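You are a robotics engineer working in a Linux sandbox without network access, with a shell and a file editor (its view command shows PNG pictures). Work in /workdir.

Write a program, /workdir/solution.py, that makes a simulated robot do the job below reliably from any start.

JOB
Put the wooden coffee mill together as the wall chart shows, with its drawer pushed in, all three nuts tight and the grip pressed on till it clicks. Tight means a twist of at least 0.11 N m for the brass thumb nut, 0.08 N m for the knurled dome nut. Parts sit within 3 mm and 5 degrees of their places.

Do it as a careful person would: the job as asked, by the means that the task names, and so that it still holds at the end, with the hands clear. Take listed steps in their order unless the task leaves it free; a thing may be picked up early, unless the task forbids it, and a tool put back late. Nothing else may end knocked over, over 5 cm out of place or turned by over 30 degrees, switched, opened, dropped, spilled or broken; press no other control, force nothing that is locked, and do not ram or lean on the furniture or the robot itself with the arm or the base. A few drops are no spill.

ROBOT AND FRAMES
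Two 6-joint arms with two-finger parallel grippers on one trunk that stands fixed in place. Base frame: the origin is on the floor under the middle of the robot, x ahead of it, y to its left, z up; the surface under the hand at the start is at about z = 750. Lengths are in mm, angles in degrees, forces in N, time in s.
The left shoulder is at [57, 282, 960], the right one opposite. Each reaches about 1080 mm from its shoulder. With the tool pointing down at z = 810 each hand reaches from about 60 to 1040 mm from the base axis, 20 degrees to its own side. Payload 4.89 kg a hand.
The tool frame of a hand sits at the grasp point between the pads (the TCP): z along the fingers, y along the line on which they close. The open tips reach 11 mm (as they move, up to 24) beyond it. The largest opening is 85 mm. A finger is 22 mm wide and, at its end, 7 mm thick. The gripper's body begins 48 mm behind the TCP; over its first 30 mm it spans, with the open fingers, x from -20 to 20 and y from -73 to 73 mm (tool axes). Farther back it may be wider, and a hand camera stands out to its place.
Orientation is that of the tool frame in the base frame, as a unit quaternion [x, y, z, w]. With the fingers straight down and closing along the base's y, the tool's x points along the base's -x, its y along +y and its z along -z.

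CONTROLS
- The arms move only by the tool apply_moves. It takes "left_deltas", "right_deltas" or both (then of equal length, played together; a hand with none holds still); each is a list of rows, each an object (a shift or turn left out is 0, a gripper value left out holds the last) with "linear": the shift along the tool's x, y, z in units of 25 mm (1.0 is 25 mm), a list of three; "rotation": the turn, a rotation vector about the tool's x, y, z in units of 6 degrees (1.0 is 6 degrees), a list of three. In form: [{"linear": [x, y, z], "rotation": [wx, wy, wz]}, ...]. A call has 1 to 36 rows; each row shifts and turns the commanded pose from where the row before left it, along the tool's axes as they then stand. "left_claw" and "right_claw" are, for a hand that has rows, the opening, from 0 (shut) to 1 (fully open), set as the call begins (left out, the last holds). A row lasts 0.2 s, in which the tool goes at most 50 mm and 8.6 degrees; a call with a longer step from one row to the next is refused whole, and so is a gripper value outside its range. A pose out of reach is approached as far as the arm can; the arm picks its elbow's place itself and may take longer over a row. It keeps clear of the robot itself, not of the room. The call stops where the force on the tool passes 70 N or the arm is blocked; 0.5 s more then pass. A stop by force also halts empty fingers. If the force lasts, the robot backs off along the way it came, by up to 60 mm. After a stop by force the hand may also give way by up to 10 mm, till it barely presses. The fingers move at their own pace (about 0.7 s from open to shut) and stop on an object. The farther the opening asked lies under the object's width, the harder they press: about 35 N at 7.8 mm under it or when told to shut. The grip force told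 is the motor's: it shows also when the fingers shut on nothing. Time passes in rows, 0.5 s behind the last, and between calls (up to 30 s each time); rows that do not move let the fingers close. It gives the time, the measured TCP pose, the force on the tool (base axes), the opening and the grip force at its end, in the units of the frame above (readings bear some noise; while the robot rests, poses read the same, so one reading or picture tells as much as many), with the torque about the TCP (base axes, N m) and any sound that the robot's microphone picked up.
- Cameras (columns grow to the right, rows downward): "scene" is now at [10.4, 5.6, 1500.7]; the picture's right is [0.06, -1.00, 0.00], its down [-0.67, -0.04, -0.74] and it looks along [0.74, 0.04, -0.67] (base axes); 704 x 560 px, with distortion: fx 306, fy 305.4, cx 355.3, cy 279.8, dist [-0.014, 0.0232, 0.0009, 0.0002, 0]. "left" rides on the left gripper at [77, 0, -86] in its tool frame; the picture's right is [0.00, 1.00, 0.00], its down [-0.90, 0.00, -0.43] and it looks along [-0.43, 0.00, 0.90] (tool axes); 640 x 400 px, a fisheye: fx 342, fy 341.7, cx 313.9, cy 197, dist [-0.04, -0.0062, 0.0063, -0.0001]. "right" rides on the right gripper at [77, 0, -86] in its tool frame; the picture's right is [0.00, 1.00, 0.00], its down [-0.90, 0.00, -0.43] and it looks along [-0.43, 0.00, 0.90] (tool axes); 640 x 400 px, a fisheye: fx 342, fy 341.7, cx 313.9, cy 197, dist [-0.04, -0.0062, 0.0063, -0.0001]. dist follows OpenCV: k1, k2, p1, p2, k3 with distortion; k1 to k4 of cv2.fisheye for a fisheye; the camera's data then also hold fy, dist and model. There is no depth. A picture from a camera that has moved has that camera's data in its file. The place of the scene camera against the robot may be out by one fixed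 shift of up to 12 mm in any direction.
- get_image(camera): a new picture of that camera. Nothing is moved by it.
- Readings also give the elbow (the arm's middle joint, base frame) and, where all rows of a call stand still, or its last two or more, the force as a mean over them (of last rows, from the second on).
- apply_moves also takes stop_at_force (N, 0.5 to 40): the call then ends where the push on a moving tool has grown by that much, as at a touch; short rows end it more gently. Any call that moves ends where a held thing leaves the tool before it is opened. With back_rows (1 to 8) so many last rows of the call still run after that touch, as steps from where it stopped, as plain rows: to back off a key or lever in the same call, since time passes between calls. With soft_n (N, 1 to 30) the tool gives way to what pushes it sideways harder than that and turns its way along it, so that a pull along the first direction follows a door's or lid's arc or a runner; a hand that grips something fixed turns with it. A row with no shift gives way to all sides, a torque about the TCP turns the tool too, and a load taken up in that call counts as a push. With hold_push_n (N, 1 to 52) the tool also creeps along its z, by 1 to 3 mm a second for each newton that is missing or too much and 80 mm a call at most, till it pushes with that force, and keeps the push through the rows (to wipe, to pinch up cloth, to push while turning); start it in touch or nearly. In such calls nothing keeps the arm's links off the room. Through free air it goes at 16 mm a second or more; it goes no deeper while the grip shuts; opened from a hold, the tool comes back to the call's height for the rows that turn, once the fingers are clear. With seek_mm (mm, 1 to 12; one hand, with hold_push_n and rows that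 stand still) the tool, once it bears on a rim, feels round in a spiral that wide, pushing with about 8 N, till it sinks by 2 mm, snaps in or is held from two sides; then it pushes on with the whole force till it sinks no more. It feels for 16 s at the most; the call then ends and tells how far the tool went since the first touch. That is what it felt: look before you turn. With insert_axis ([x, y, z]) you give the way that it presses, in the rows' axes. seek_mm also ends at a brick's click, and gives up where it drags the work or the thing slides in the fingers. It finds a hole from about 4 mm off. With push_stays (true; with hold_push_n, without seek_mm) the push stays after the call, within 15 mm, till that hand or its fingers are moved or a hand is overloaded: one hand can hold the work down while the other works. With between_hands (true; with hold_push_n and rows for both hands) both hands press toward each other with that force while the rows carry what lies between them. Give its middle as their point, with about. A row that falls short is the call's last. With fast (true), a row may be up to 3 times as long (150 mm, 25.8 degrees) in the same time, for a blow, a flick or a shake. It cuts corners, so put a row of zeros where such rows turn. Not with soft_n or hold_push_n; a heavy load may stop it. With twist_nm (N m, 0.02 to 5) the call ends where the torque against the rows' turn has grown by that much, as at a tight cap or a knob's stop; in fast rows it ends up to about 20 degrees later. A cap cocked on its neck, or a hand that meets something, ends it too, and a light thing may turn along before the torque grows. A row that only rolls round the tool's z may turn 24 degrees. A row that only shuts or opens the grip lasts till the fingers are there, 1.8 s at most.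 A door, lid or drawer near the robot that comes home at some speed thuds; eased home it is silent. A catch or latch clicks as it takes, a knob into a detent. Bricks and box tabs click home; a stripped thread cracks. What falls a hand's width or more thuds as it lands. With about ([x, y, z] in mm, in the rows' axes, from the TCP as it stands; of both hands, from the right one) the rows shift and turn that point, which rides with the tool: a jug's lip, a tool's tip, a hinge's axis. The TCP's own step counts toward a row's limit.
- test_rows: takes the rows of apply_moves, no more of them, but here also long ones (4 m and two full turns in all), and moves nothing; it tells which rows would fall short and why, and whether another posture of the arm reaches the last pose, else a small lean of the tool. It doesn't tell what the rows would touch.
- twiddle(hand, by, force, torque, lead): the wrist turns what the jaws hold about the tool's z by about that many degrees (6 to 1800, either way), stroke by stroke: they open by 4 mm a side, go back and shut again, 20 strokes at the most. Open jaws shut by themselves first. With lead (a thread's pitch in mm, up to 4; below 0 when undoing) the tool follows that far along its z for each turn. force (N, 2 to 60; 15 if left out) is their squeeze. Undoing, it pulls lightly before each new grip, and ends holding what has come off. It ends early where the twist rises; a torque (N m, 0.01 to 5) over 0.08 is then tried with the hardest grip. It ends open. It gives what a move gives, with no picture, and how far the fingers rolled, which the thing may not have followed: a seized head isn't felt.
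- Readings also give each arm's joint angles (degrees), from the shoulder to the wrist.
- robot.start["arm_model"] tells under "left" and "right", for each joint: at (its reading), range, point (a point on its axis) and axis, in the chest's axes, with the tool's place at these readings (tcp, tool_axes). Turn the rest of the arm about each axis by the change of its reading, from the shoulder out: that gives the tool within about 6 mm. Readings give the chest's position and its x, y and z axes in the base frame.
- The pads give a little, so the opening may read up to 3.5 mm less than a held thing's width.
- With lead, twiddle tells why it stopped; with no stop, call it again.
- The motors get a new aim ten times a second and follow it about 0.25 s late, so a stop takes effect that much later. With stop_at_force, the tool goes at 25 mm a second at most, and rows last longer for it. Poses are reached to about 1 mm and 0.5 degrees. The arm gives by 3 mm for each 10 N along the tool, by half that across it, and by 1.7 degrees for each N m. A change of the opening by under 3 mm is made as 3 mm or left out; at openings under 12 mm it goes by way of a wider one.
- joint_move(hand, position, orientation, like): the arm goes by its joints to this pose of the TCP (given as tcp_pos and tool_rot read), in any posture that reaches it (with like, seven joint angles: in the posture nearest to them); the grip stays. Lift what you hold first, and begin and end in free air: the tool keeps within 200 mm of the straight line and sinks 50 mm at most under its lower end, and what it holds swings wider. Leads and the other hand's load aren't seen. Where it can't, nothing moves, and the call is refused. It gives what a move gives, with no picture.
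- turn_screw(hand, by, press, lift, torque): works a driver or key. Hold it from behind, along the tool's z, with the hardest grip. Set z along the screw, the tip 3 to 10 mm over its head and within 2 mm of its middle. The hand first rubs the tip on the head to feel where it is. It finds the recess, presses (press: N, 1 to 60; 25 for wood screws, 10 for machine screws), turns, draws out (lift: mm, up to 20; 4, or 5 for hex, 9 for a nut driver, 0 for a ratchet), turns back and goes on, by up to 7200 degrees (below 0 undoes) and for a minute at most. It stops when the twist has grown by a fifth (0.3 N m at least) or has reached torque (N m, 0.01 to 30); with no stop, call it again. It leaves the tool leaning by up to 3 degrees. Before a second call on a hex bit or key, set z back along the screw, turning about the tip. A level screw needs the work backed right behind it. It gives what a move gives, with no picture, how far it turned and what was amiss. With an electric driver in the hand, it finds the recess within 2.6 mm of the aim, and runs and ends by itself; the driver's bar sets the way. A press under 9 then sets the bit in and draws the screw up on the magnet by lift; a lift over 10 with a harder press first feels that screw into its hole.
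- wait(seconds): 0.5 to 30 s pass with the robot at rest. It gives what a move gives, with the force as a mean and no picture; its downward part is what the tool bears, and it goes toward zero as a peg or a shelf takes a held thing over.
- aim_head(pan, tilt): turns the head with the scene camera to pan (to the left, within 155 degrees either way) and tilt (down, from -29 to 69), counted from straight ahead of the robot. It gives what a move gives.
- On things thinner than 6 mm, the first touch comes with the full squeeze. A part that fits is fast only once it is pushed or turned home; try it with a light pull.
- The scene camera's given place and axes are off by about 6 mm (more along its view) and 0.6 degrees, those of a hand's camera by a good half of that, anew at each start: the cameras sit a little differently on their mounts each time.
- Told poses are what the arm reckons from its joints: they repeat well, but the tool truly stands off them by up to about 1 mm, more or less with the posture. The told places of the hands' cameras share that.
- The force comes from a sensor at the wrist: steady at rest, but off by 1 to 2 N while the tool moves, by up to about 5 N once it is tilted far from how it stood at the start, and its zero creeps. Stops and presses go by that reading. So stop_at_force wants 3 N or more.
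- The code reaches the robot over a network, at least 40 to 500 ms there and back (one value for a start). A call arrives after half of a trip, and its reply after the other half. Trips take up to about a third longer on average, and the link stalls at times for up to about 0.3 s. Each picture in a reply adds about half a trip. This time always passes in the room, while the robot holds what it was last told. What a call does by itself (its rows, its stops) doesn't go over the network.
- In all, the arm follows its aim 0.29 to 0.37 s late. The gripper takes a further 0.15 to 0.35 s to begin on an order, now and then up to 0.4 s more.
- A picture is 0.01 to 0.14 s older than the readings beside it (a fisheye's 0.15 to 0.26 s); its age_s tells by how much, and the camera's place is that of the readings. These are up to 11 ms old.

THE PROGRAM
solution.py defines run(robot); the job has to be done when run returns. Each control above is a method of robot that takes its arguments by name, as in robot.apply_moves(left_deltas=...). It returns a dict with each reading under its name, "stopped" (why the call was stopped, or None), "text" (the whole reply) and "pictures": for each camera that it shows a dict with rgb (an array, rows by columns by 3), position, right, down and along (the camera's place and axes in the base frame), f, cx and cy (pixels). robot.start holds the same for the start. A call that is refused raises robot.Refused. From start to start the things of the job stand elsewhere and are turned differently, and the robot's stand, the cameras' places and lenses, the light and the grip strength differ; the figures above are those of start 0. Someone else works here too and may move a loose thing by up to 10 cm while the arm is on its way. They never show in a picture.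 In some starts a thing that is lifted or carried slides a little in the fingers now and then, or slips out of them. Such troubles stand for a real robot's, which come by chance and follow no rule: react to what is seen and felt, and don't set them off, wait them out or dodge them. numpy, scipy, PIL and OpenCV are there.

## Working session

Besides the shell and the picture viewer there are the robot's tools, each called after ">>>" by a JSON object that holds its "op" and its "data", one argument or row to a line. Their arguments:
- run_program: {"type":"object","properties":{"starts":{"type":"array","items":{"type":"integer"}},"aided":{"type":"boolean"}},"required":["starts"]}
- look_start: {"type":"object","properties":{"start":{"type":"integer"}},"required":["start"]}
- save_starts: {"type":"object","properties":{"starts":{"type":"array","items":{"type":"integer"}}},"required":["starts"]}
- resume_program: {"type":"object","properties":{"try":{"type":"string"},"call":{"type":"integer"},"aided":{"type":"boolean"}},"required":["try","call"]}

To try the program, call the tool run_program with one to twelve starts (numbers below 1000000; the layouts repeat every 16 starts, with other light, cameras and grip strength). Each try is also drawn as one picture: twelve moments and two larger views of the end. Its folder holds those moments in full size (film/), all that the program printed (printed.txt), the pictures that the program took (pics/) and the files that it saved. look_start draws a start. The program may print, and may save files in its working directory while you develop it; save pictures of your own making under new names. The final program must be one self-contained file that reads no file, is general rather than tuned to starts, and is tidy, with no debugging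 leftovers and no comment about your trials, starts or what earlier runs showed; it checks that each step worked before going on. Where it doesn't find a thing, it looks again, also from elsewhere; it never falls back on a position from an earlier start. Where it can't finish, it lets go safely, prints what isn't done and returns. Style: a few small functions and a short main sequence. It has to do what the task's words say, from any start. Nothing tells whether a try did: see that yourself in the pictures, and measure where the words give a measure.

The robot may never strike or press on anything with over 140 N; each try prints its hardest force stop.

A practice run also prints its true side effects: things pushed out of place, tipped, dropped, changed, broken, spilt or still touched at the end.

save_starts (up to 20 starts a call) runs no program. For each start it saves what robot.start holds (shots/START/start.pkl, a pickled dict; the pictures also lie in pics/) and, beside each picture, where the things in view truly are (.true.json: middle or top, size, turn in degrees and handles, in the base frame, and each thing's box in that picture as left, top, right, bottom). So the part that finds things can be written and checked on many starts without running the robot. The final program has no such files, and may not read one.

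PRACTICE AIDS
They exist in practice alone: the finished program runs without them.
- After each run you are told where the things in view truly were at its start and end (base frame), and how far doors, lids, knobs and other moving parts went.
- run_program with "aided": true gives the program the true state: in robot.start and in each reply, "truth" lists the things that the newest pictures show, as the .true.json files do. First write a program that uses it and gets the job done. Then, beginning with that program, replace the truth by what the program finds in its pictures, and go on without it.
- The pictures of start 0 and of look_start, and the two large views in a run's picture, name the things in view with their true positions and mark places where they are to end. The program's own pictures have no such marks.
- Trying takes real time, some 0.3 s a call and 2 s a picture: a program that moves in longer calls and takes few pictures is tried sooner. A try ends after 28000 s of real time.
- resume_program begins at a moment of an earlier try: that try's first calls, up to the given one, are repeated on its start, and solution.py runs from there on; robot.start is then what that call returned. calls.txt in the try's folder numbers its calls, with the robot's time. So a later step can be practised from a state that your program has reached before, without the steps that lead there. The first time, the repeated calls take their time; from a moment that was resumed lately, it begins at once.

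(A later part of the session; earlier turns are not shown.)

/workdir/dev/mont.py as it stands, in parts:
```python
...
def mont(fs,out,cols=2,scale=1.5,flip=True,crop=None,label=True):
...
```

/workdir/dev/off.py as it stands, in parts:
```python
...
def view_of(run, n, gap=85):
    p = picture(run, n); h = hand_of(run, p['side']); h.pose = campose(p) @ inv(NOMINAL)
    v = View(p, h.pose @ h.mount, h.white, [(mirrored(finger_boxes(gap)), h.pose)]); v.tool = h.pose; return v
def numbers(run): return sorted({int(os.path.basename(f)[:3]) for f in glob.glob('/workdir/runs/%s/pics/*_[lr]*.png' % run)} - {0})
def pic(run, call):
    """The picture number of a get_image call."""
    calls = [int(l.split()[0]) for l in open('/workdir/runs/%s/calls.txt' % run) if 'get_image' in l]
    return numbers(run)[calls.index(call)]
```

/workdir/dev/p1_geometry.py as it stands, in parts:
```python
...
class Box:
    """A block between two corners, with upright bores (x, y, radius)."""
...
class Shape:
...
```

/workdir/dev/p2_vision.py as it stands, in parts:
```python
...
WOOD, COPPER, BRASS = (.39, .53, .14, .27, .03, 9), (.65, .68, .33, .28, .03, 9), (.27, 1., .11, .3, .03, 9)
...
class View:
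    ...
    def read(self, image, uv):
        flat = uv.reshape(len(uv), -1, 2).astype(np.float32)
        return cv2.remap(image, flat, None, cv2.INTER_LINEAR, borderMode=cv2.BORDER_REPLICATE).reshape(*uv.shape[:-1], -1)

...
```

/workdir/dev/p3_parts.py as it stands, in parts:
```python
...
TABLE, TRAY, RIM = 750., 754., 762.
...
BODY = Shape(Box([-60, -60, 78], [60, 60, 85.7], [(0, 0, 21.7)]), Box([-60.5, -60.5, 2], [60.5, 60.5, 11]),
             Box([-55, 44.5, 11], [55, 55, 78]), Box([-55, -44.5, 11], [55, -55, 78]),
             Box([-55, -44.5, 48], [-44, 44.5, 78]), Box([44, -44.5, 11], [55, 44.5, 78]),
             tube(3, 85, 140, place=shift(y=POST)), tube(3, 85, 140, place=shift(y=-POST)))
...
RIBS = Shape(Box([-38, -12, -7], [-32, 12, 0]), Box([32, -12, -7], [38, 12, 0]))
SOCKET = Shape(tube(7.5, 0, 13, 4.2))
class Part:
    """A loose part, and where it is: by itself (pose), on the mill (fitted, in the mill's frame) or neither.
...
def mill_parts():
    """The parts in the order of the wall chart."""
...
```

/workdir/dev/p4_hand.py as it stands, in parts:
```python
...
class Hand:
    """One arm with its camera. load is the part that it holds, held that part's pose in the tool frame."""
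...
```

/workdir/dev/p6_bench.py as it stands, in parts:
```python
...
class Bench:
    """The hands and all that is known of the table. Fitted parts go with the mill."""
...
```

```bash
cd /workdir/runs; grep "STEP\|END" 026_start97/log.txt | cut -c1-100; echo; grep "STEP\|END\|DROP\|MISHAP" 029_start200/log.txt | cut -c1-120; free -m; nproc; du -sh /workdir/runs; df -h /workdir | tail -1
```

```text
#52 t119 STEP draw_mill_out body wall 314
#65 t139 STEP slide_drawer_in drawer wall 336
#103 t203 STEP stack spindle wall 409
#123 t245 STEP stack grinding ring wall 465
#147 t288 STEP stack hopper wall 528
#165 t322 STEP stack bridge wall 574
#185 t355 STEP start_thumb_nut left thumb nut wall 623
#217 t528 STEP start_thumb_nut right thumb nut wall 902
#252 t707 STEP tighten_thumb_nut right thumb nut wall 1210
#265 t750 STEP tighten_thumb_nut left thumb nut wall 1275
#280 t791 STEP stack spacer wall 1353
#300 t825 STEP stack setting wheel wall 1415
#318 t854 STEP stack crank wall 1460
#336 t885 STEP screw_dome_nut_on dome nut wall 1509
#385 t1131 STEP press_grip_on grip wall 2433
#426 t1208 STEP slide_drawer_in drawer wall 2591
#435 t1225 END wall 2605

#39 t73 STEP draw_mill_out body wall 1693
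#52 t95 STEP slide_drawer_in drawer wall 1720
#89 t167 STEP stack spindle wall 1812
#98 t190 DROP spindle row 6 of 14 [ 809.3 -101.3  912.5]
#100 t194 MISHAP the spindle slipped out of the fingers | last fit 0.64
#141 t288 STEP stack grinding ring wall 1985
#149 t308 DROP grinding ring row 2 of 17 [ 944.3 -215.5  847.1]
#151 t314 MISHAP the grinding ring slipped out of the fingers | last fit 0.60
#208 t437 STEP stack hopper wall 2219
#216 t454 DROP hopper row 5 of 14 [863.4 -66.4 899.5]
#218 t459 MISHAP the hopper slipped out of the fingers | last fit 0.62
#243 t517 MISHAP the hopper is not where it was | last fit 0.31
#265 t554 MISHAP the hopper is nowhere to be seen | last fit 0.31
#286 t609 MISHAP the hopper is nowhere to be seen | last fit 0.31
#306 t657 MISHAP the hopper is nowhere to be seen | last fit 0.31
#326 t708 MISHAP the hopper is nowhere to be seen | last fit 0.30
#326 t708 MISHAP giving up on the hopper | last fit 0.30
#330 t729 END wall 2627
               total        used        free      shared  buff/cache   available
Mem:            3984         364        3524          13         324        3620
Swap:              0           0           0
2
2.4G	/workdir/runs
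/dev/vda        252G  3.9G   78G   5% /
```

```bash
cd /workdir/runs; ls 029_start203 | head -20; cat 029_start203/printed.txt | tail -20; ls 029_start203/pics | tail; cat ../dev/mont.py; cat ../dev/mock.py
```

```text
calls.txt
film
film.png
log.txt
o027_find_grip.jpg
o042_mill.jpg
o051_mill.jpg
o057_mill.jpg
o061_find_drawer.jpg
o081_mill.jpg
o089_mill.jpg
o095_find_spindle.jpg
o106_mill.jpg
o108_find_spindle.jpg
o126_mill.jpg
o129_find_spindle.jpg
o150_mill.jpg
o153_find_spindle.jpg
o156_find_spindle.jpg
o172_find_spindle.jpg
Mishap: the spindle slipped out of the fingers
Mishap: the spindle is nowhere to be seen
Mishap: the spindle is nowhere to be seen
Mishap: there is no way to take the spindle
Mishap: the spindle is nowhere to be seen
Mishap: the spindle is nowhere to be seen
Not done: giving up on the spindle
210_left.json
210_left.png
213_left.json
213_left.png
216_left.json
216_left.png
219_right.json
219_right.png
222_right.json
222_right.png
import cv2,sys,numpy as np
def mont(fs,out,cols=2,scale=1.5,flip=True,crop=None,label=True):
    ims=[]
    for f in fs:
        im=cv2.imread(f) if isinstance(f,str) else f
        if flip: im=im[::-1,::-1].copy()
        if crop: im=im[crop[1]:crop[3],crop[0]:crop[2]]
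        im=cv2.resize(im,None,fx=scale,fy=scale,interpolation=cv2.INTER_CUBIC)
        if label and isinstance(f,str): cv2.putText(im,f.split('/')[-1][:-4],(5,18),0,0.6,(0,255,255),2)
        ims.append(im)
    h=max(i.shape[0] for i in ims); w=max(i.shape[1] for i in ims)
    ims=[cv2.copyMakeBorder(i,0,h-i.shape[0],0,w-i.shape[1],0) for i in ims]
    while len(ims)%cols: ims.append(np.zeros_like(ims[0]))
    cv2.imwrite(out,np.vstack([np.hstack(ims[i:i+cols]) for i in range(0,len(ims),cols)]))
import glob, json, sys, time, types
for f in sorted(glob.glob('/workdir/dev/p[1-9]*.py')) + ['/workdir/dev/x_tools.py']: exec(compile(open(f).read(), f, 'exec'))
def true_things(s):
    T = {}
    for c in ('scene', 'left', 'right'):
        for t in json.load(open(f'/workdir/shots/{s % 16}/pics/000_{c}.true.json'))['things']: T[(t['name'], tuple(t['centre']))] = t
    return list(T.values())
def true_pose(t, s):
    n, c = t['name'], t['centre']
    if n == 'wooden crank grip' and t['tilt'] > 20: return shift(*c) @ turn(z=t['yaw']) @ turn(y=t['tilt']) @ shift(z=-16.5)
    return shift(c[0], c[1], t['foot_top_z'][0]) @ turn(z=t['yaw'] + (90 if n in ('coffee mill body', 'grounds drawer') else 0)) @ shift(-s.middle[0], -s.middle[1], 0)
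def survey_views(s):
    d = pickle.load(open(glob.glob('/workdir/runs/01[78]_start%d/survey.pkl' % (s % 16 + 16))[0], 'rb'))
    return [View(q['picture'], q['pose'] @ q['mount'], q['white'], [(mirrored(finger_boxes(q['gap'])), q['pose'])]) for q in d]
class Robot:
    Refused = KeyError
    def __init__(s, n):
        s.start = pickle.load(open(f'/workdir/shots/{n % 16}/start.pkl', 'rb')); s.r = dict(s.start); s.r['text'] = ''; s.t = 0
    def apply_moves(s, **k):
        side = 'left' if 'left_deltas' in k else 'right'; h = getattr(B, side); T = h.aim
        for row in k[side + '_deltas']:
            T = T @ shift(*np.array(row.get('linear', [0, 0, 0])) * 25) @ turn(*np.array(row['rotation']) * 6); s.t += .2
            if h.stretch(T) > 1: print('      !! stretch', h.stretch(T), H(T))
        s.t += .8
        s.r[side + '_tcp_pos'], s.r[side + '_tool_rot'] = T[:3, 3], Rotation.from_matrix(T[:3, :3]).as_quat()
        if side + '_claw' in k: s.r[side + '_finger_gap'] = k[side + '_claw'] * 85 or s.width
        s.r['text'] = 'heard: snap' if 'hold_push_n' in k else ''
        return dict(s.r)
    def twiddle(s, **k): return dict(s.r, text='torque asked')
def wrapf(name, before=None, after=None):
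    f = globals()[name]
    def g(*a, **k):
        before and before(*a, **k); r = f(*a, **k); after and after(r, *a, **k); return r
    globals()[name] = g
Hand.look = lambda s: None
Bench.check_mill = lambda *a: True
on_seat = lambda b, h, p: setattr(p, 'fitted', p.seat) or True
check_nut = lambda *a: None
touch_top = lambda *a: 0
find_thread = lambda *a: True
Bench.find = lambda *a, **k: True
check_load = lambda *a: True
best_shift = lambda shape, T, *a: (T, 1 - abs(heading(T[:3, 0]) + 90) / 1000)
fit = lambda shape, T, *a, **k: (B.mill.pose @ B.parts[0].seat if shape is DRAWER else T, 1)
def survey(bench):
    global B; B = bench; V = survey_views(S); TT = true_things(S); bench.first_views = V[2:]; bench.trays = [find_tray(V[3]), find_tray(V[5])]
    for p in [bench.mill] + bench.parts:
        t = [t for t in TT if t['name'] == TRUE[p.name]][0]; TT.remove(t); p.pose = true_pose(t, p.shape)
    bench.stands = [(SOCKET, bench.parts[1].pose), (RIBS, bench.parts[4].pose)]
    bench.middle = shift(*bench.mill.pose[:3, 3]); print('START', S, 'mill', bench.mill.pose[:2, 3], '->', workplace(bench)[:2, 3])
seen = set()
def planned(r, bench, hand, part, targets):
    R.width = part.width; key = (part.name, tuple(part.pose[:2, 3].round()))
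    if key not in seen and (r[1] > 9 or VERBOSE):
        print('   %-16s' % part.name, hand.side, 'cost %.1f' % r[1], r[0] is not None and H(r[0]), 'tips', r[0] is not None and carry(inv(part.pose) @ r[0], [0, 0, fingertip(part.width)]), 'rel', (part.pose - bench.middle)[:2, 3].round())
    seen.add(key)
wrapf('plan_grasp', after=planned)
wrapf('lower', before=lambda hand, goal, force: VERBOSE and print('        put', H(goal)))
wrapf('put_aside', after=lambda r, bench, hand, tilt: print('   aside', tilt, H(hand.aim), (hand.aim - bench.middle)[:2, 3].round()))
wrapf('draw_mill_out', before=lambda *a: setattr(R, 'width', 40))
wrapf('screw_dome_nut_on'); _f = Hand.fingers
def fingers(s, gap):
    if gap == 0 and abs(s.aim[2, 2]) < .3: R.width = 71
    _f(s, gap)
Hand.fingers = fingers
VERBOSE = len(sys.argv) == 2
for S in map(int, sys.argv[1:]):
    R = Robot(S); t0 = time.time(); seen.clear(); run(R); print('   sim %.0f cpu %.0f' % (R.t, time.time() - t0))
```

```bash
cd /workdir/runs; for s in 200 202 205 206 207; do echo "== $s"; grep -n "DROP\|MISHAP\|find " 029_start$s/log.txt | awk -F: '$1>14' | cut -d: -f2- | tail -22 | cut -c1-210; done
```

```text
== 200
#227 t472   find hopper False need 0.4 [0.32, 0.3, 0.27, 0.25] [865.1 -48.5 750. ][0. 0. 0.] ERR [ 8.3 -4.5 -7. ] (true z745.0 yaw -66.0 tilt 14)
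#229 t476   find hopper False need 0.4 [0.32, 0.3, 0.3, 0.29] [865.1 -48.5 750. ][0. 0. 0.] ERR [ 8.3 -4.5 -7. ] (true z745.0 yaw -66.0 tilt 14)
#240 t496   find hopper True need 0.25 [0.37, 0.35, 0.34, 0.34] [860.1 -43.4 750. ][0. 0. 0.] ERR [ 3.3  0.6 -7. ] (true z745.0 yaw -66.0 tilt 14)
#243 t517   find hopper False need 0.25 [0.29, 0.26, 0.24, 0.19] [860.2 -43.9 750. ][0. 0. 0.] ERR [ 3.4  0.1 -7. ] (true z745.0 yaw -66.0 tilt 14)
#243 t517 MISHAP the hopper is not where it was | last fit 0.31
#246 t523   find hopper False need 0.4 [0.32, 0.0] [859.4 -45.1 750. ][0. 0. 0.] ERR [ 2.6 -1.1 -7. ] (true z745.0 yaw -66.0 tilt 14)
#249 t527   find hopper False need 0.4 [0.34, 0.34, 0.34, 0.23] [860.  -45.9 750. ][0. 0. 0.] ERR [ 3.2 -1.9 -7. ] (true z745.0 yaw -66.0 tilt 14)
#265 t554   find hopper False need 0.25 [0.33, 0.33, 0.33, 0.33] [859.2 -45.  750. ][0. 0. 0.] ERR [ 2.3 -1.  -7. ] (true z745.0 yaw -66.0 tilt 14)
#265 t554 MISHAP the hopper is nowhere to be seen | last fit 0.31
#267 t574   find hopper False need 0.4 [0.27, 0.24, 0.0] [860.8 -45.6 750. ][0. 0. 0.] ERR [ 3.9 -1.6 -7. ] (true z745.0 yaw -66.0 tilt 14)
#269 t579   find hopper False need 0.4 [0.32, 0.32, 0.32, 0.25] [860.6 -46.3 750. ][0. 0. 0.] ERR [ 3.8 -2.3 -7. ] (true z745.0 yaw -66.0 tilt 14)
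#286 t609   find hopper False need 0.25 [0.33, 0.33, 0.33, 0.32] [859.5 -45.3 750. ][0. 0. 0.] ERR [ 2.6 -1.3 -7. ] (true z745.0 yaw -66.0 tilt 14)
#286 t609 MISHAP the hopper is nowhere to be seen | last fit 0.31
#288 t623   find hopper False need 0.4 [0.29, 0.0] [858.9 -45.  750. ][0. 0. 0.] ERR [ 2. -1. -7.] (true z745.0 yaw -66.0 tilt 14)
#290 t628   find hopper False need 0.4 [0.34, 0.34, 0.34, 0.23] [860.2 -46.  750. ][0. 0. 0.] ERR [ 3.4 -2.  -7. ] (true z745.0 yaw -66.0 tilt 14)
#306 t657   find hopper False need 0.25 [0.32, 0.32, 0.32, 0.32] [858.9 -44.7 750. ][0. 0. 0.] ERR [ 2.1 -0.7 -7. ] (true z745.0 yaw -66.0 tilt 14)
#306 t657 MISHAP the hopper is nowhere to be seen | last fit 0.31
#308 t674   find hopper False need 0.4 [0.29, 0.27, 0.26, 0.25] [860.  -45.7 750. ][0. 0. 0.] ERR [ 3.1 -1.7 -7. ] (true z745.0 yaw -66.0 tilt 14)
#310 t678   find hopper False need 0.4 [0.33, 0.33, 0.32, 0.32] [860.9 -46.7 750. ][0. 0. 0.] ERR [ 4.1 -2.7 -7. ] (true z745.0 yaw -66.0 tilt 14)
#326 t708   find hopper False need 0.25 [0.32, 0.32, 0.32, 0.32] [859.5 -45.2 750. ][0. 0. 0.] ERR [ 2.6 -1.2 -7. ] (true z745.0 yaw -66.0 tilt 14)
#326 t708 MISHAP the hopper is nowhere to be seen | last fit 0.30
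#326 t708 MISHAP giving up on the hopper | last fit 0.30
== 202
#203 t492 MISHAP the grinding ring slipped out of the fingers | last fit 0.57
#209 t500   find grinding ring False need 0.4 [0.11, 0.07, 0.05, 0.05] [778.3  88.5 750. ][0. 0. 0.] ERR [-39.6 149.5 -18.5] (true z741.0 yaw -164.0 tilt 70)
#211 t502   find grinding ring False need 0.4 [0.15, 0.11, 0.1, 0.06] [664.   16.2 775. ][  0. 180.   0.] ERR [-154.1   77.2  -14.5] (true z741.0 yaw -164.0 tilt 70)
#227 t530   find grinding ring False need 0.25 [0.28, 0.28, 0.26, 0.25] [833.9  50.6 750. ][0. 0. 0.] ERR [ 16.  111.6 -18.5] (true z741.0 yaw -164.0 tilt 70)
#227 t530 MISHAP the grinding ring is nowhere to be seen | last fit 0.45
#232 t551   find grinding ring False need 0.4 [0.09, 0.07, 0.05, 0.04] [776.3  93.2 750. ][0. 0. 0.] ERR [-41.6 154.2 -18.5] (true z741.0 yaw -164.0 tilt 70)
#234 t554   find grinding ring False need 0.4 [0.24, 0.16, 0.09, 0.07] [652.3 220.  771. ][  0. 180.   0.] ERR [-165.8  281.   -18.5] (true z741.0 yaw -164.0 tilt 70)
#248 t577   find grinding ring False need 0.25 [0.32, 0.29, 0.27, 0.26] [ 773.1 -195.3  750. ][0. 0. 0.] ERR [ -44.8 -134.3  -18.5] (true z741.0 yaw -164.0 tilt 70)
#248 t577 MISHAP the grinding ring is nowhere to be seen | last fit 0.35
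#252 t600   find grinding ring False need 0.4 [0.15, 0.11, 0.05, 0.04] [783.5  76.7 750. ][0. 0. 0.] ERR [-34.4 137.7 -18.5] (true z741.0 yaw -164.0 tilt 70)
#254 t602   find grinding ring False need 0.4 [0.18, 0.15, 0.11, 0.08] [614.2 195.1 771. ][  0. 180.   0.] ERR [-204.   256.1  -18.5] (true z741.0 yaw -164.0 tilt 70)
#268 t626   find grinding ring False need 0.25 [0.3, 0.27, 0.26, 0.26] [ 781.3 -187.9  750. ][0. 0. 0.] ERR [ -36.6 -126.9  -18.5] (true z741.0 yaw -164.0 tilt 70)
#268 t626 MISHAP the grinding ring is nowhere to be seen | last fit 0.44
#272 t650   find grinding ring False need 0.4 [0.09, 0.06, 0.04, 0.04] [777.6  90.  750. ][0. 0. 0.] ERR [-40.3 151.  -18.5] (true z741.0 yaw -164.0 tilt 70)
#275 t653   find grinding ring False need 0.4 [0.15, 0.1, 0.09, 0.06] [664.1  16.3 775. ][  0. 180.   0.] ERR [-154.    77.3  -14.5] (true z741.0 yaw -164.0 tilt 70)
#290 t678   find grinding ring False need 0.25 [0.3, 0.29, 0.28, 0.27] [ 780.  -189.3  750. ][0. 0. 0.] ERR [ -37.9 -128.3  -18.5] (true z741.0 yaw -164.0 tilt 70)
#290 t678 MISHAP the grinding ring is nowhere to be seen | last fit 0.37
#294 t698   find grinding ring False need 0.4 [0.13, 0.08, 0.07, 0.04] [775.5  56.1 771. ][  0. 180.   0.] ERR [-42.6 117.1 -18.5] (true z741.0 yaw -164.0 tilt 70)
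#296 t701   find grinding ring False need 0.4 [0.22, 0.16, 0.13, 0.08] [655.1 221.5 771. ][  0. 180.   0.] ERR [-163.   282.5  -18.5] (true z741.0 yaw -164.0 tilt 70)
#311 t726   find grinding ring False need 0.25 [0.3, 0.29, 0.28, 0.27] [ 774.7 -189.9  771. ][  0. 180.   0.] ERR [ -43.4 -128.9  -18.5] (true z741.0 yaw -164.0 tilt 70)
#311 t726 MISHAP the grinding ring is nowhere to be seen | last fit 0.47
#311 t726 MISHAP giving up on the grinding ring | last fit 0.47
== 205
#125 t271   find grinding ring True need 0.25 [0.43, 0.43, 0.42, 0.42] [793.2 -42.2 754. ][0. 0. 0.] ERR [ 5.4  3.8 -8.5] (true z763.0 yaw -72.0 tilt 0)
#128 t293   find grinding ring False need 0.25 [0.25, 0.22, 0.0] [792.  -35.3 754. ][0. 0. 0.] ERR [ 4.1 10.7 -8.5] (true z763.0 yaw -72.0 tilt 0)
#128 t293 MISHAP the grinding ring is not where it was | last fit 0.30
#131 t299   find grinding ring False need 0.4 [0.33, 0.18, 0.0] [793.3 -44.3 754. ][0. 0. 0.] ERR [ 5.4  1.7 -8.5] (true z763.0 yaw -72.0 tilt 0)
#133 t303   find grinding ring False need 0.4 [0.4, 0.39, 0.39, 0.22] [793.5 -44.3 754. ][0. 0. 0.] ERR [ 5.6  1.7 -8.5] (true z763.0 yaw -72.0 tilt 0)
#147 t332   find grinding ring True need 0.25 [0.39, 0.37, 0.37, 0.36] [793.5 -44.3 754. ][0. 0. 0.] ERR [ 5.6  1.7 -8.5] (true z763.0 yaw -72.0 tilt 0)
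#150 t352   find grinding ring False need 0.25 [0.23, 0.21, 0.0] [791.5 -33.4 754. ][0. 0. 0.] ERR [ 3.6 12.6 -8.5] (true z763.0 yaw -72.0 tilt 0)
#150 t352 MISHAP the grinding ring is not where it was | last fit 0.29
#153 t359   find grinding ring False need 0.4 [0.31, 0.2, 0.0] [792.7 -45.4 754. ][0. 0. 0.] ERR [ 4.8  0.6 -8.5] (true z763.0 yaw -72.0 tilt 0)
#155 t362   find grinding ring True need 0.4 [0.4, 0.4, 0.4, 0.21] [792.8 -45.2 754. ][0. 0. 0.] ERR [ 4.9  0.8 -8.5] (true z763.0 yaw -72.0 tilt 0)
#158 t370   find grinding ring False need 0.25 [0.23, 0.14, 0.0] [795.5 -36.5 754. ][0. 0. 0.] ERR [ 7.6  9.5 -8.5] (true z763.0 yaw -72.0 tilt 0)
#158 t370 MISHAP the grinding ring is not where it was | last fit 0.32
#161 t377   find grinding ring False need 0.4 [0.3, 0.3, 0.18, 0.0] [793.  -44.5 754. ][0. 0. 0.] ERR [ 5.1  1.5 -8.5] (true z763.0 yaw -72.0 tilt 0)
#163 t382   find grinding ring False need 0.4 [0.39, 0.38, 0.38, 0.38] [793.6 -44.4 754. ][0. 0. 0.] ERR [ 5.7  1.6 -8.5] (true z763.0 yaw -72.0 tilt 0)
#178 t409   find grinding ring True need 0.25 [0.36, 0.36, 0.36, 0.35] [793.  -44.4 754. ][0. 0. 0.] ERR [ 5.1  1.6 -8.5] (true z763.0 yaw -72.0 tilt 0)
#181 t433   find grinding ring False need 0.25 [0.22, 0.21, 0.0] [791.8 -38.9 754. ][0. 0. 0.] ERR [ 3.9  7.1 -8.5] (true z763.0 yaw -72.0 tilt 0)
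#181 t433 MISHAP the grinding ring is not where it was | last fit 0.27
#184 t440   find grinding ring False need 0.4 [0.35, 0.19, 0.0] [793.3 -44.3 754. ][0. 0. 0.] ERR [ 5.4  1.7 -8.5] (true z763.0 yaw -72.0 tilt 0)
#186 t443   find grinding ring True need 0.4 [0.41, 0.41, 0.41, 0.22] [793.5 -44.3 754. ][0. 0. 0.] ERR [ 5.6  1.7 -8.5] (true z763.0 yaw -72.0 tilt 0)
#189 t451   find grinding ring False need 0.25 [0.21, 0.2, 0.0] [792.7 -38.8 754. ][0. 0. 0.] ERR [ 4.8  7.2 -8.5] (true z763.0 yaw -72.0 tilt 0)
#189 t451 MISHAP the grinding ring is not where it was | last fit 0.26
#189 t451 MISHAP giving up on the grinding ring | last fit 0.26
== 206
#98 t183   find grinding ring True need 0.25 [0.48, 0.42, 0.42, 0.2] [ 899.7 -259.1  754. ][0. 0. 0.] ERR [0.8 1.9 0.5] (true z754.0 yaw -90.0 tilt 0)
#103 t195 DROP grinding ring row 11 of 17 [ 767.2 -126.7  926. ]
#105 t199 MISHAP the grinding ring slipped out of the fingers | last fit 0.26
#114 t212   find grinding ring False need 0.4 [0.12, 0.11, 0.08, 0.06] [821.2 -70.2 750. ][0. 0. 0.] ERR [ 19.3 -11.2   0.5] (true z750.0 yaw -19.0 tilt 180)
#116 t215   find grinding ring False need 0.4 [0.16, 0.12, 0.11, 0.07] [ 712.9 -136.7  775. ][  0. 180.   0.] ERR [-89.2 -77.7   4.5] (true z750.0 yaw -19.0 tilt 180)
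#128 t233   find grinding ring True need 0.25 [0.37, 0.36, 0.36, 0.36] [800.7 -58.8 771. ][  0. 180.   0.] ERR [-1.4  0.2  0.5] (true z750.0 yaw -19.0 tilt 180)
#131 t255   find grinding ring True need 0.25 [0.5, 0.43, 0.42, 0.25] [802.2 -56.5 771. ][  0. 180.   0.] ERR [0.1 2.5 0.5] (true z750.0 yaw -19.0 tilt 180)
#135 t265 MISHAP the grinding ring cannot be set down as it is held | last fit 0.28
#147 t293   find grinding ring True need 0.4 [0.42, 0.42, 0.33, 0.29] [ 602.6 -266.9  771. ][  0. 180.   0.] ERR [-0.5  0.1  0.5] (true z750.0 yaw 161.0 tilt 180)
#150 t300   find grinding ring True need 0.25 [0.47, 0.42, 0.42, 0.0] [ 604.7 -265.   771. ][  0. 180.   0.] ERR [1.6 2.  0.5] (true z750.0 yaw 161.0 tilt 180)
#154 t309 MISHAP the grinding ring cannot be set down as it is held | last fit 0.48
#165 t328   find grinding ring True need 0.4 [0.45, 0.45, 0.32, 0.31] [ 602.4 -270.3  771. ][  0. 180.   0.] 
#168 t336   find grinding ring True need 0.25 [0.52, 0.46, 0.21, 0.0] [ 604.9 -268.5  771. ][  0. 180.   0.] 
#172 t344 MISHAP the grinding ring cannot be set down as it is held | last fit 0.29
#184 t364   find grinding ring True need 0.4 [0.44, 0.43, 0.33, 0.29] [ 602.5 -269.1  771. ][  0. 180.   0.] 
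#187 t371   find grinding ring True need 0.25 [0.52, 0.45, 0.45, 0.0] [ 604.8 -267.1  771. ][  0. 180.   0.] 
#191 t381 MISHAP the grinding ring cannot be set down as it is held | last fit 0.52
#203 t401   find grinding ring False need 0.4 [0.39, 0.39, 0.32, 0.32] [ 601.4 -269.5  771. ][  0. 180.   0.] 
#205 t404   find grinding ring True need 0.4 [0.43, 0.42, 0.42, 0.42] [ 601.9 -269.3  771. ][  0. 180.   0.] 
#208 t411   find grinding ring True need 0.25 [0.52, 0.45, 0.22, 0.0] [ 604.6 -267.9  771. ][  0. 180.   0.] 
#212 t420 MISHAP the grinding ring cannot be set down as it is held | last fit 0.31
#212 t420 MISHAP giving up on the grinding ring | last fit 0.31
== 207
#78 t172 MISHAP the drawer is not where it was | last fit 0.31
#82 t181   find drawer False need 0.4 [0.29, 0.29, 0.23, 0.23] [823.1 142.3 754. ][ -0.   -0.  -92.2] ERR [ 16.9  12.6 -10.8] (true z754.0 yaw -94.0 tilt 10)
#84 t190   find drawer False need 0.4 [0.31, 0.31, 0.31, 0.24] [821.2  58.  754. ][ 0.   0.  87.9] ERR [ 17.3  -6.3 -10.8] (true z754.0 yaw -94.0 tilt 10)
#95 t218   find drawer True need 0.25 [0.31, 0.3, 0.3, 0.3] [823.2 142.4 754. ][ -0.   -0.  -92.2] ERR [ 16.9  12.6 -10.8] (true z754.0 yaw -94.0 tilt 10)
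#104 t265   find drawer False need 0.25 [0.24, 0.19, 0.19, 0.18] [774.1  99.9 754. ][ 0.   0.  -5.4] ERR [  1.7  -0.2 -10.8] (true z754.0 yaw -94.0 tilt 10)
#104 t265 MISHAP the drawer is not where it was | last fit 0.30
#107 t274   find drawer False need 0.4 [0.36, 0.3, 0.28, 0.23] [774.3  99.1 754. ][ 0.   0.  -4.2] ERR [  2.   -0.2 -10.8] (true z754.0 yaw -94.0 tilt 10)
#109 t286   find drawer False need 0.4 [0.36, 0.3, 0.3, 0.29] [774.3  99.  754. ][ 0.   0.  -4.6] ERR [  2.   -0.7 -10.8] (true z754.0 yaw -94.0 tilt 10)
#120 t316   find drawer True need 0.25 [0.38, 0.37, 0.37, 0.36] [819.1  46.3 754. ][ 0.   0.  85.3] ERR [ 16.8 -18.1 -10.8] (true z754.0 yaw -94.0 tilt 10)
#128 t360   find drawer False need 0.25 [0.22, 0.19, 0.18, 0.17] [819.4  51.1 754. ][ 0.   0.  85.2] ERR [ 17.1 -13.2 -10.8] (true z754.0 yaw -94.0 tilt 10)
#128 t360 MISHAP the drawer is not where it was | last fit 0.30
#132 t370   find drawer False need 0.4 [0.32, 0.31, 0.25, 0.23] [822.1  58.  754. ][ 0.   0.  88.5] ERR [ 17.9  -6.3 -10.8] (true z754.0 yaw -94.0 tilt 10)
#134 t379   find drawer False need 0.4 [0.33, 0.33, 0.32, 0.25] [822.7 142.2 754. ][ -0.   -0.  -91.7] ERR [ 16.8  12.5 -10.8] (true z754.0 yaw -94.0 tilt 10)
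#147 t413   find drawer True need 0.25 [0.33, 0.33, 0.31, 0.31] [823.  142.3 754. ][ -0.   -0.  -91.7] ERR [ 17.   12.5 -10.8] (true z754.0 yaw -94.0 tilt 10)
#155 t458   find drawer False need 0.25 [0.23, 0.18, 0.18, 0.18] [775.   98.7 754. ][ 0.   0.  -4.8] ERR [  2.7  -1.  -10.8] (true z754.0 yaw -94.0 tilt 10)
#155 t458 MISHAP the drawer is not where it was | last fit 0.33
#158 t466   find drawer False need 0.4 [0.38, 0.35, 0.31, 0.26] [774.7  98.8 754. ][ 0.   0.  -4.1] ERR [  2.4  -0.6 -10.8] (true z754.0 yaw -94.0 tilt 10)
#160 t475   find drawer False need 0.4 [0.36, 0.33, 0.33, 0.3] [774.5  98.4 754. ][ 0.   0.  -3.8] ERR [  2.2  -0.7 -10.8] (true z754.0 yaw -94.0 tilt 10)
#171 t512   find drawer True need 0.25 [0.36, 0.36, 0.35, 0.35] [819.   45.8 754. ][ 0.   0.  85.6] ERR [ 16.5 -18.6 -10.8] (true z754.0 yaw -94.0 tilt 10)
#179 t558   find drawer False need 0.25 [0.21, 0.17, 0.16, 0.15] [778.6  80.5 754. ][ 0.   0.  -0.1] ERR [  6.4 -16.5 -10.8] (true z754.0 yaw -94.0 tilt 10)
#179 t558 MISHAP the drawer is not where it was | last fit 0.25
#179 t558 MISHAP giving up on the drawer | last fit 0.25
```

```bash
cd /workdir; mkdir -p dev/old/v5; cp dev/p*.py dev/x_*.py dev/old/v5/; python3 - <<'E'
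import json
d=json.load(open('/workdir/shots/0/pics/000_scene.true.json'))
for t in d['things']: print({k:v for k,v in t.items() if k not in ('box',)})
E
```

```text
{'name': 'coffee mill body', 'centre': [790.0, 120.0, 820.0], 'size': [124.0, 124.0, 141.0], 'yaw': -90.0, 'tilt': 0, 'foot_top_z': [750.0, 891.0]}
{'name': 'grounds drawer', 'centre': [819.0, 331.0, 773.0], 'size': [94.0, 121.0, 39.0], 'yaw': -90.0, 'tilt': 0, 'foot_top_z': [754.0, 793.0]}
{'name': 'black bridge', 'centre': [794.0, 237.0, 765.0], 'size': [120.0, 22.0, 8.0], 'yaw': 0.0, 'tilt': 0, 'foot_top_z': [761.0, 769.0]}
{'name': 'mill spindle', 'centre': [827.0, -115.0, 813.0], 'size': [32.0, 32.0, 119.0], 'yaw': -90.0, 'tilt': 0, 'foot_top_z': [754.0, 873.0]}
{'name': 'grinding ring', 'centre': [899.0, -111.0, 764.0], 'size': [54.0, 54.0, 21.0], 'yaw': -90.0, 'tilt': 0, 'foot_top_z': [754.0, 775.0]}
{'name': 'copper hopper', 'centre': [887.0, -13.0, 773.0], 'size': [80.0, 80.0, 38.0], 'yaw': -90.0, 'tilt': 0, 'foot_top_z': [754.0, 792.0]}
{'name': 'white spacer', 'centre': [723.0, -59.0, 760.0], 'size': [16.0, 16.0, 12.0], 'yaw': -153.0, 'tilt': 0, 'foot_top_z': [754.0, 766.0]}
{'name': 'setting wheel', 'centre': [746.0, 11.0, 758.0], 'size': [30.0, 30.0, 9.0], 'yaw': 59.0, 'tilt': 0, 'foot_top_z': [754.0, 763.0]}
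{'name': 'mill crank', 'centre': [814.0, -23.0, 765.0], 'size': [87.0, 20.0, 23.0], 'yaw': -90.0, 'tilt': 0, 'foot_top_z': [754.0, 777.0]}
{'name': 'brass thumb nut', 'centre': [724.0, 359.0, 761.0], 'size': [21.0, 21.0, 14.0], 'yaw': -90.0, 'tilt': 0, 'foot_top_z': [754.0, 768.0]}
{'name': 'brass thumb nut', 'centre': [724.0, 307.0, 761.0], 'size': [21.0, 21.0, 14.0], 'yaw': -90.0, 'tilt': 0, 'foot_top_z': [754.0, 768.0]}
{'name': 'knurled dome nut', 'centre': [765.0, -109.0, 764.0], 'size': [22.0, 22.0, 20.0], 'yaw': -90.0, 'tilt': 0, 'foot_top_z': [754.0, 774.0]}
{'name': 'wooden crank grip', 'centre': [720.0, -118.0, 767.0], 'size': [27.0, 27.0, 33.0], 'yaw': -62.0, 'tilt': 91, 'foot_top_z': [754.0, 781.0]}
{'name': 'bar spoon', 'centre': [725.0, -310.0, 754.0], 'size': [290.0, 24.0, 7.0], 'yaw': 88.0, 'tilt': 0, 'foot_top_z': [750.0, 757.0], 'handles': [[723.0, -354.0, 753.0]]}
{'name': 'mug', 'centre': [770.0, 445.0, 797.0], 'size': [116.0, 78.0, 95.0], 'yaw': 110.0, 'tilt': 0, 'foot_top_z': [750.0, 845.0], 'handles': [[752.0, 495.0, 805.0]]}
{'name': 'blue ice cream ball', 'centre': [813.0, -220.0, 779.0], 'size': [24.0, 24.0, 24.0], 'yaw': -10.0, 'tilt': 1, 'foot_top_z': [767.0, 791.0]}
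```

```bash
cd /workdir/dev; cat > rs.py <<'E'
"""Rebuilds the bench of a run at a pickled step."""
exec(open('/workdir/dev/off.py').read())
def trays_of(S):
    out = []
    for (x, y, z), T in S['trays']:
        rims = [Box([s * (x - 3.5), -y, 0], [s * x, y, RIM - TABLE]) for s in (-1, 1)] + [Box([-x, s * (y - 3.5), 0], [x, s * y, RIM - TABLE]) for s in (-1, 1)]
        out.append((Shape(Box([-x, -y, 0], [x, y, TRAY - TABLE]), *rims), T))
    return out
def bench_at(run, call):
    f = [f for f in sorted(glob.glob('/workdir/runs/%s/s[0-9]*.pkl' % run), key=lambda f: int(f.split('/s')[-1][:-4])) if int(f.split('/s')[-1][:-4]) <= call][-1]
    S = pickle.load(open(f, 'rb')); b = Bench.__new__(Bench); b.mill, b.parts = Part('body', BODY, WOOD, twins=[0]), mill_parts(); b.bumps = []
    b.mill.pose, b.middle, b.trays = S['mill'], S['middle'], trays_of(S); b.stands = list(zip((SOCKET, RIBS), S.get('stands', [])))
    for p, (pose, fitted, seat) in zip(b.parts, S['parts']): p.pose, p.fitted, p.seat = pose, fitted, seat
    b.hands = []
    for d in S['hands']:
        h = Hand.__new__(Hand); h.__dict__.update(d); h.load = None; b.hands.append(h)
    b.left, b.right = b.hands
    b.first_views = [view_of(run, numbers(run)[k - 2]) for side, k, pose in S['views']]
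    return b
def part_of(b, name): return [p for p in b.parts if name in p.name][0]
E
python3 - <<'E'
exec(open('/workdir/dev/rs.py').read())
from mont import mont
run='029_start202'
calls=[int(l.split()[0]) for l in open('/workdir/runs/%s/calls.txt'%run) if 'get_image' in l]
print([c for c in calls if 200<c<260])
fs=[glob.glob('/workdir/runs/%s/pics/%03d_[lr]*.png'%(run,pic(run,c)))[0] for c in calls if 211<c<228]
mont(fs,'/tmp/m.png',2,1.3)
E
```

```text
[207, 209, 211, 216, 219, 224, 227, 229, 232, 234, 239, 241, 245, 248, 250, 252, 254, 259]
```

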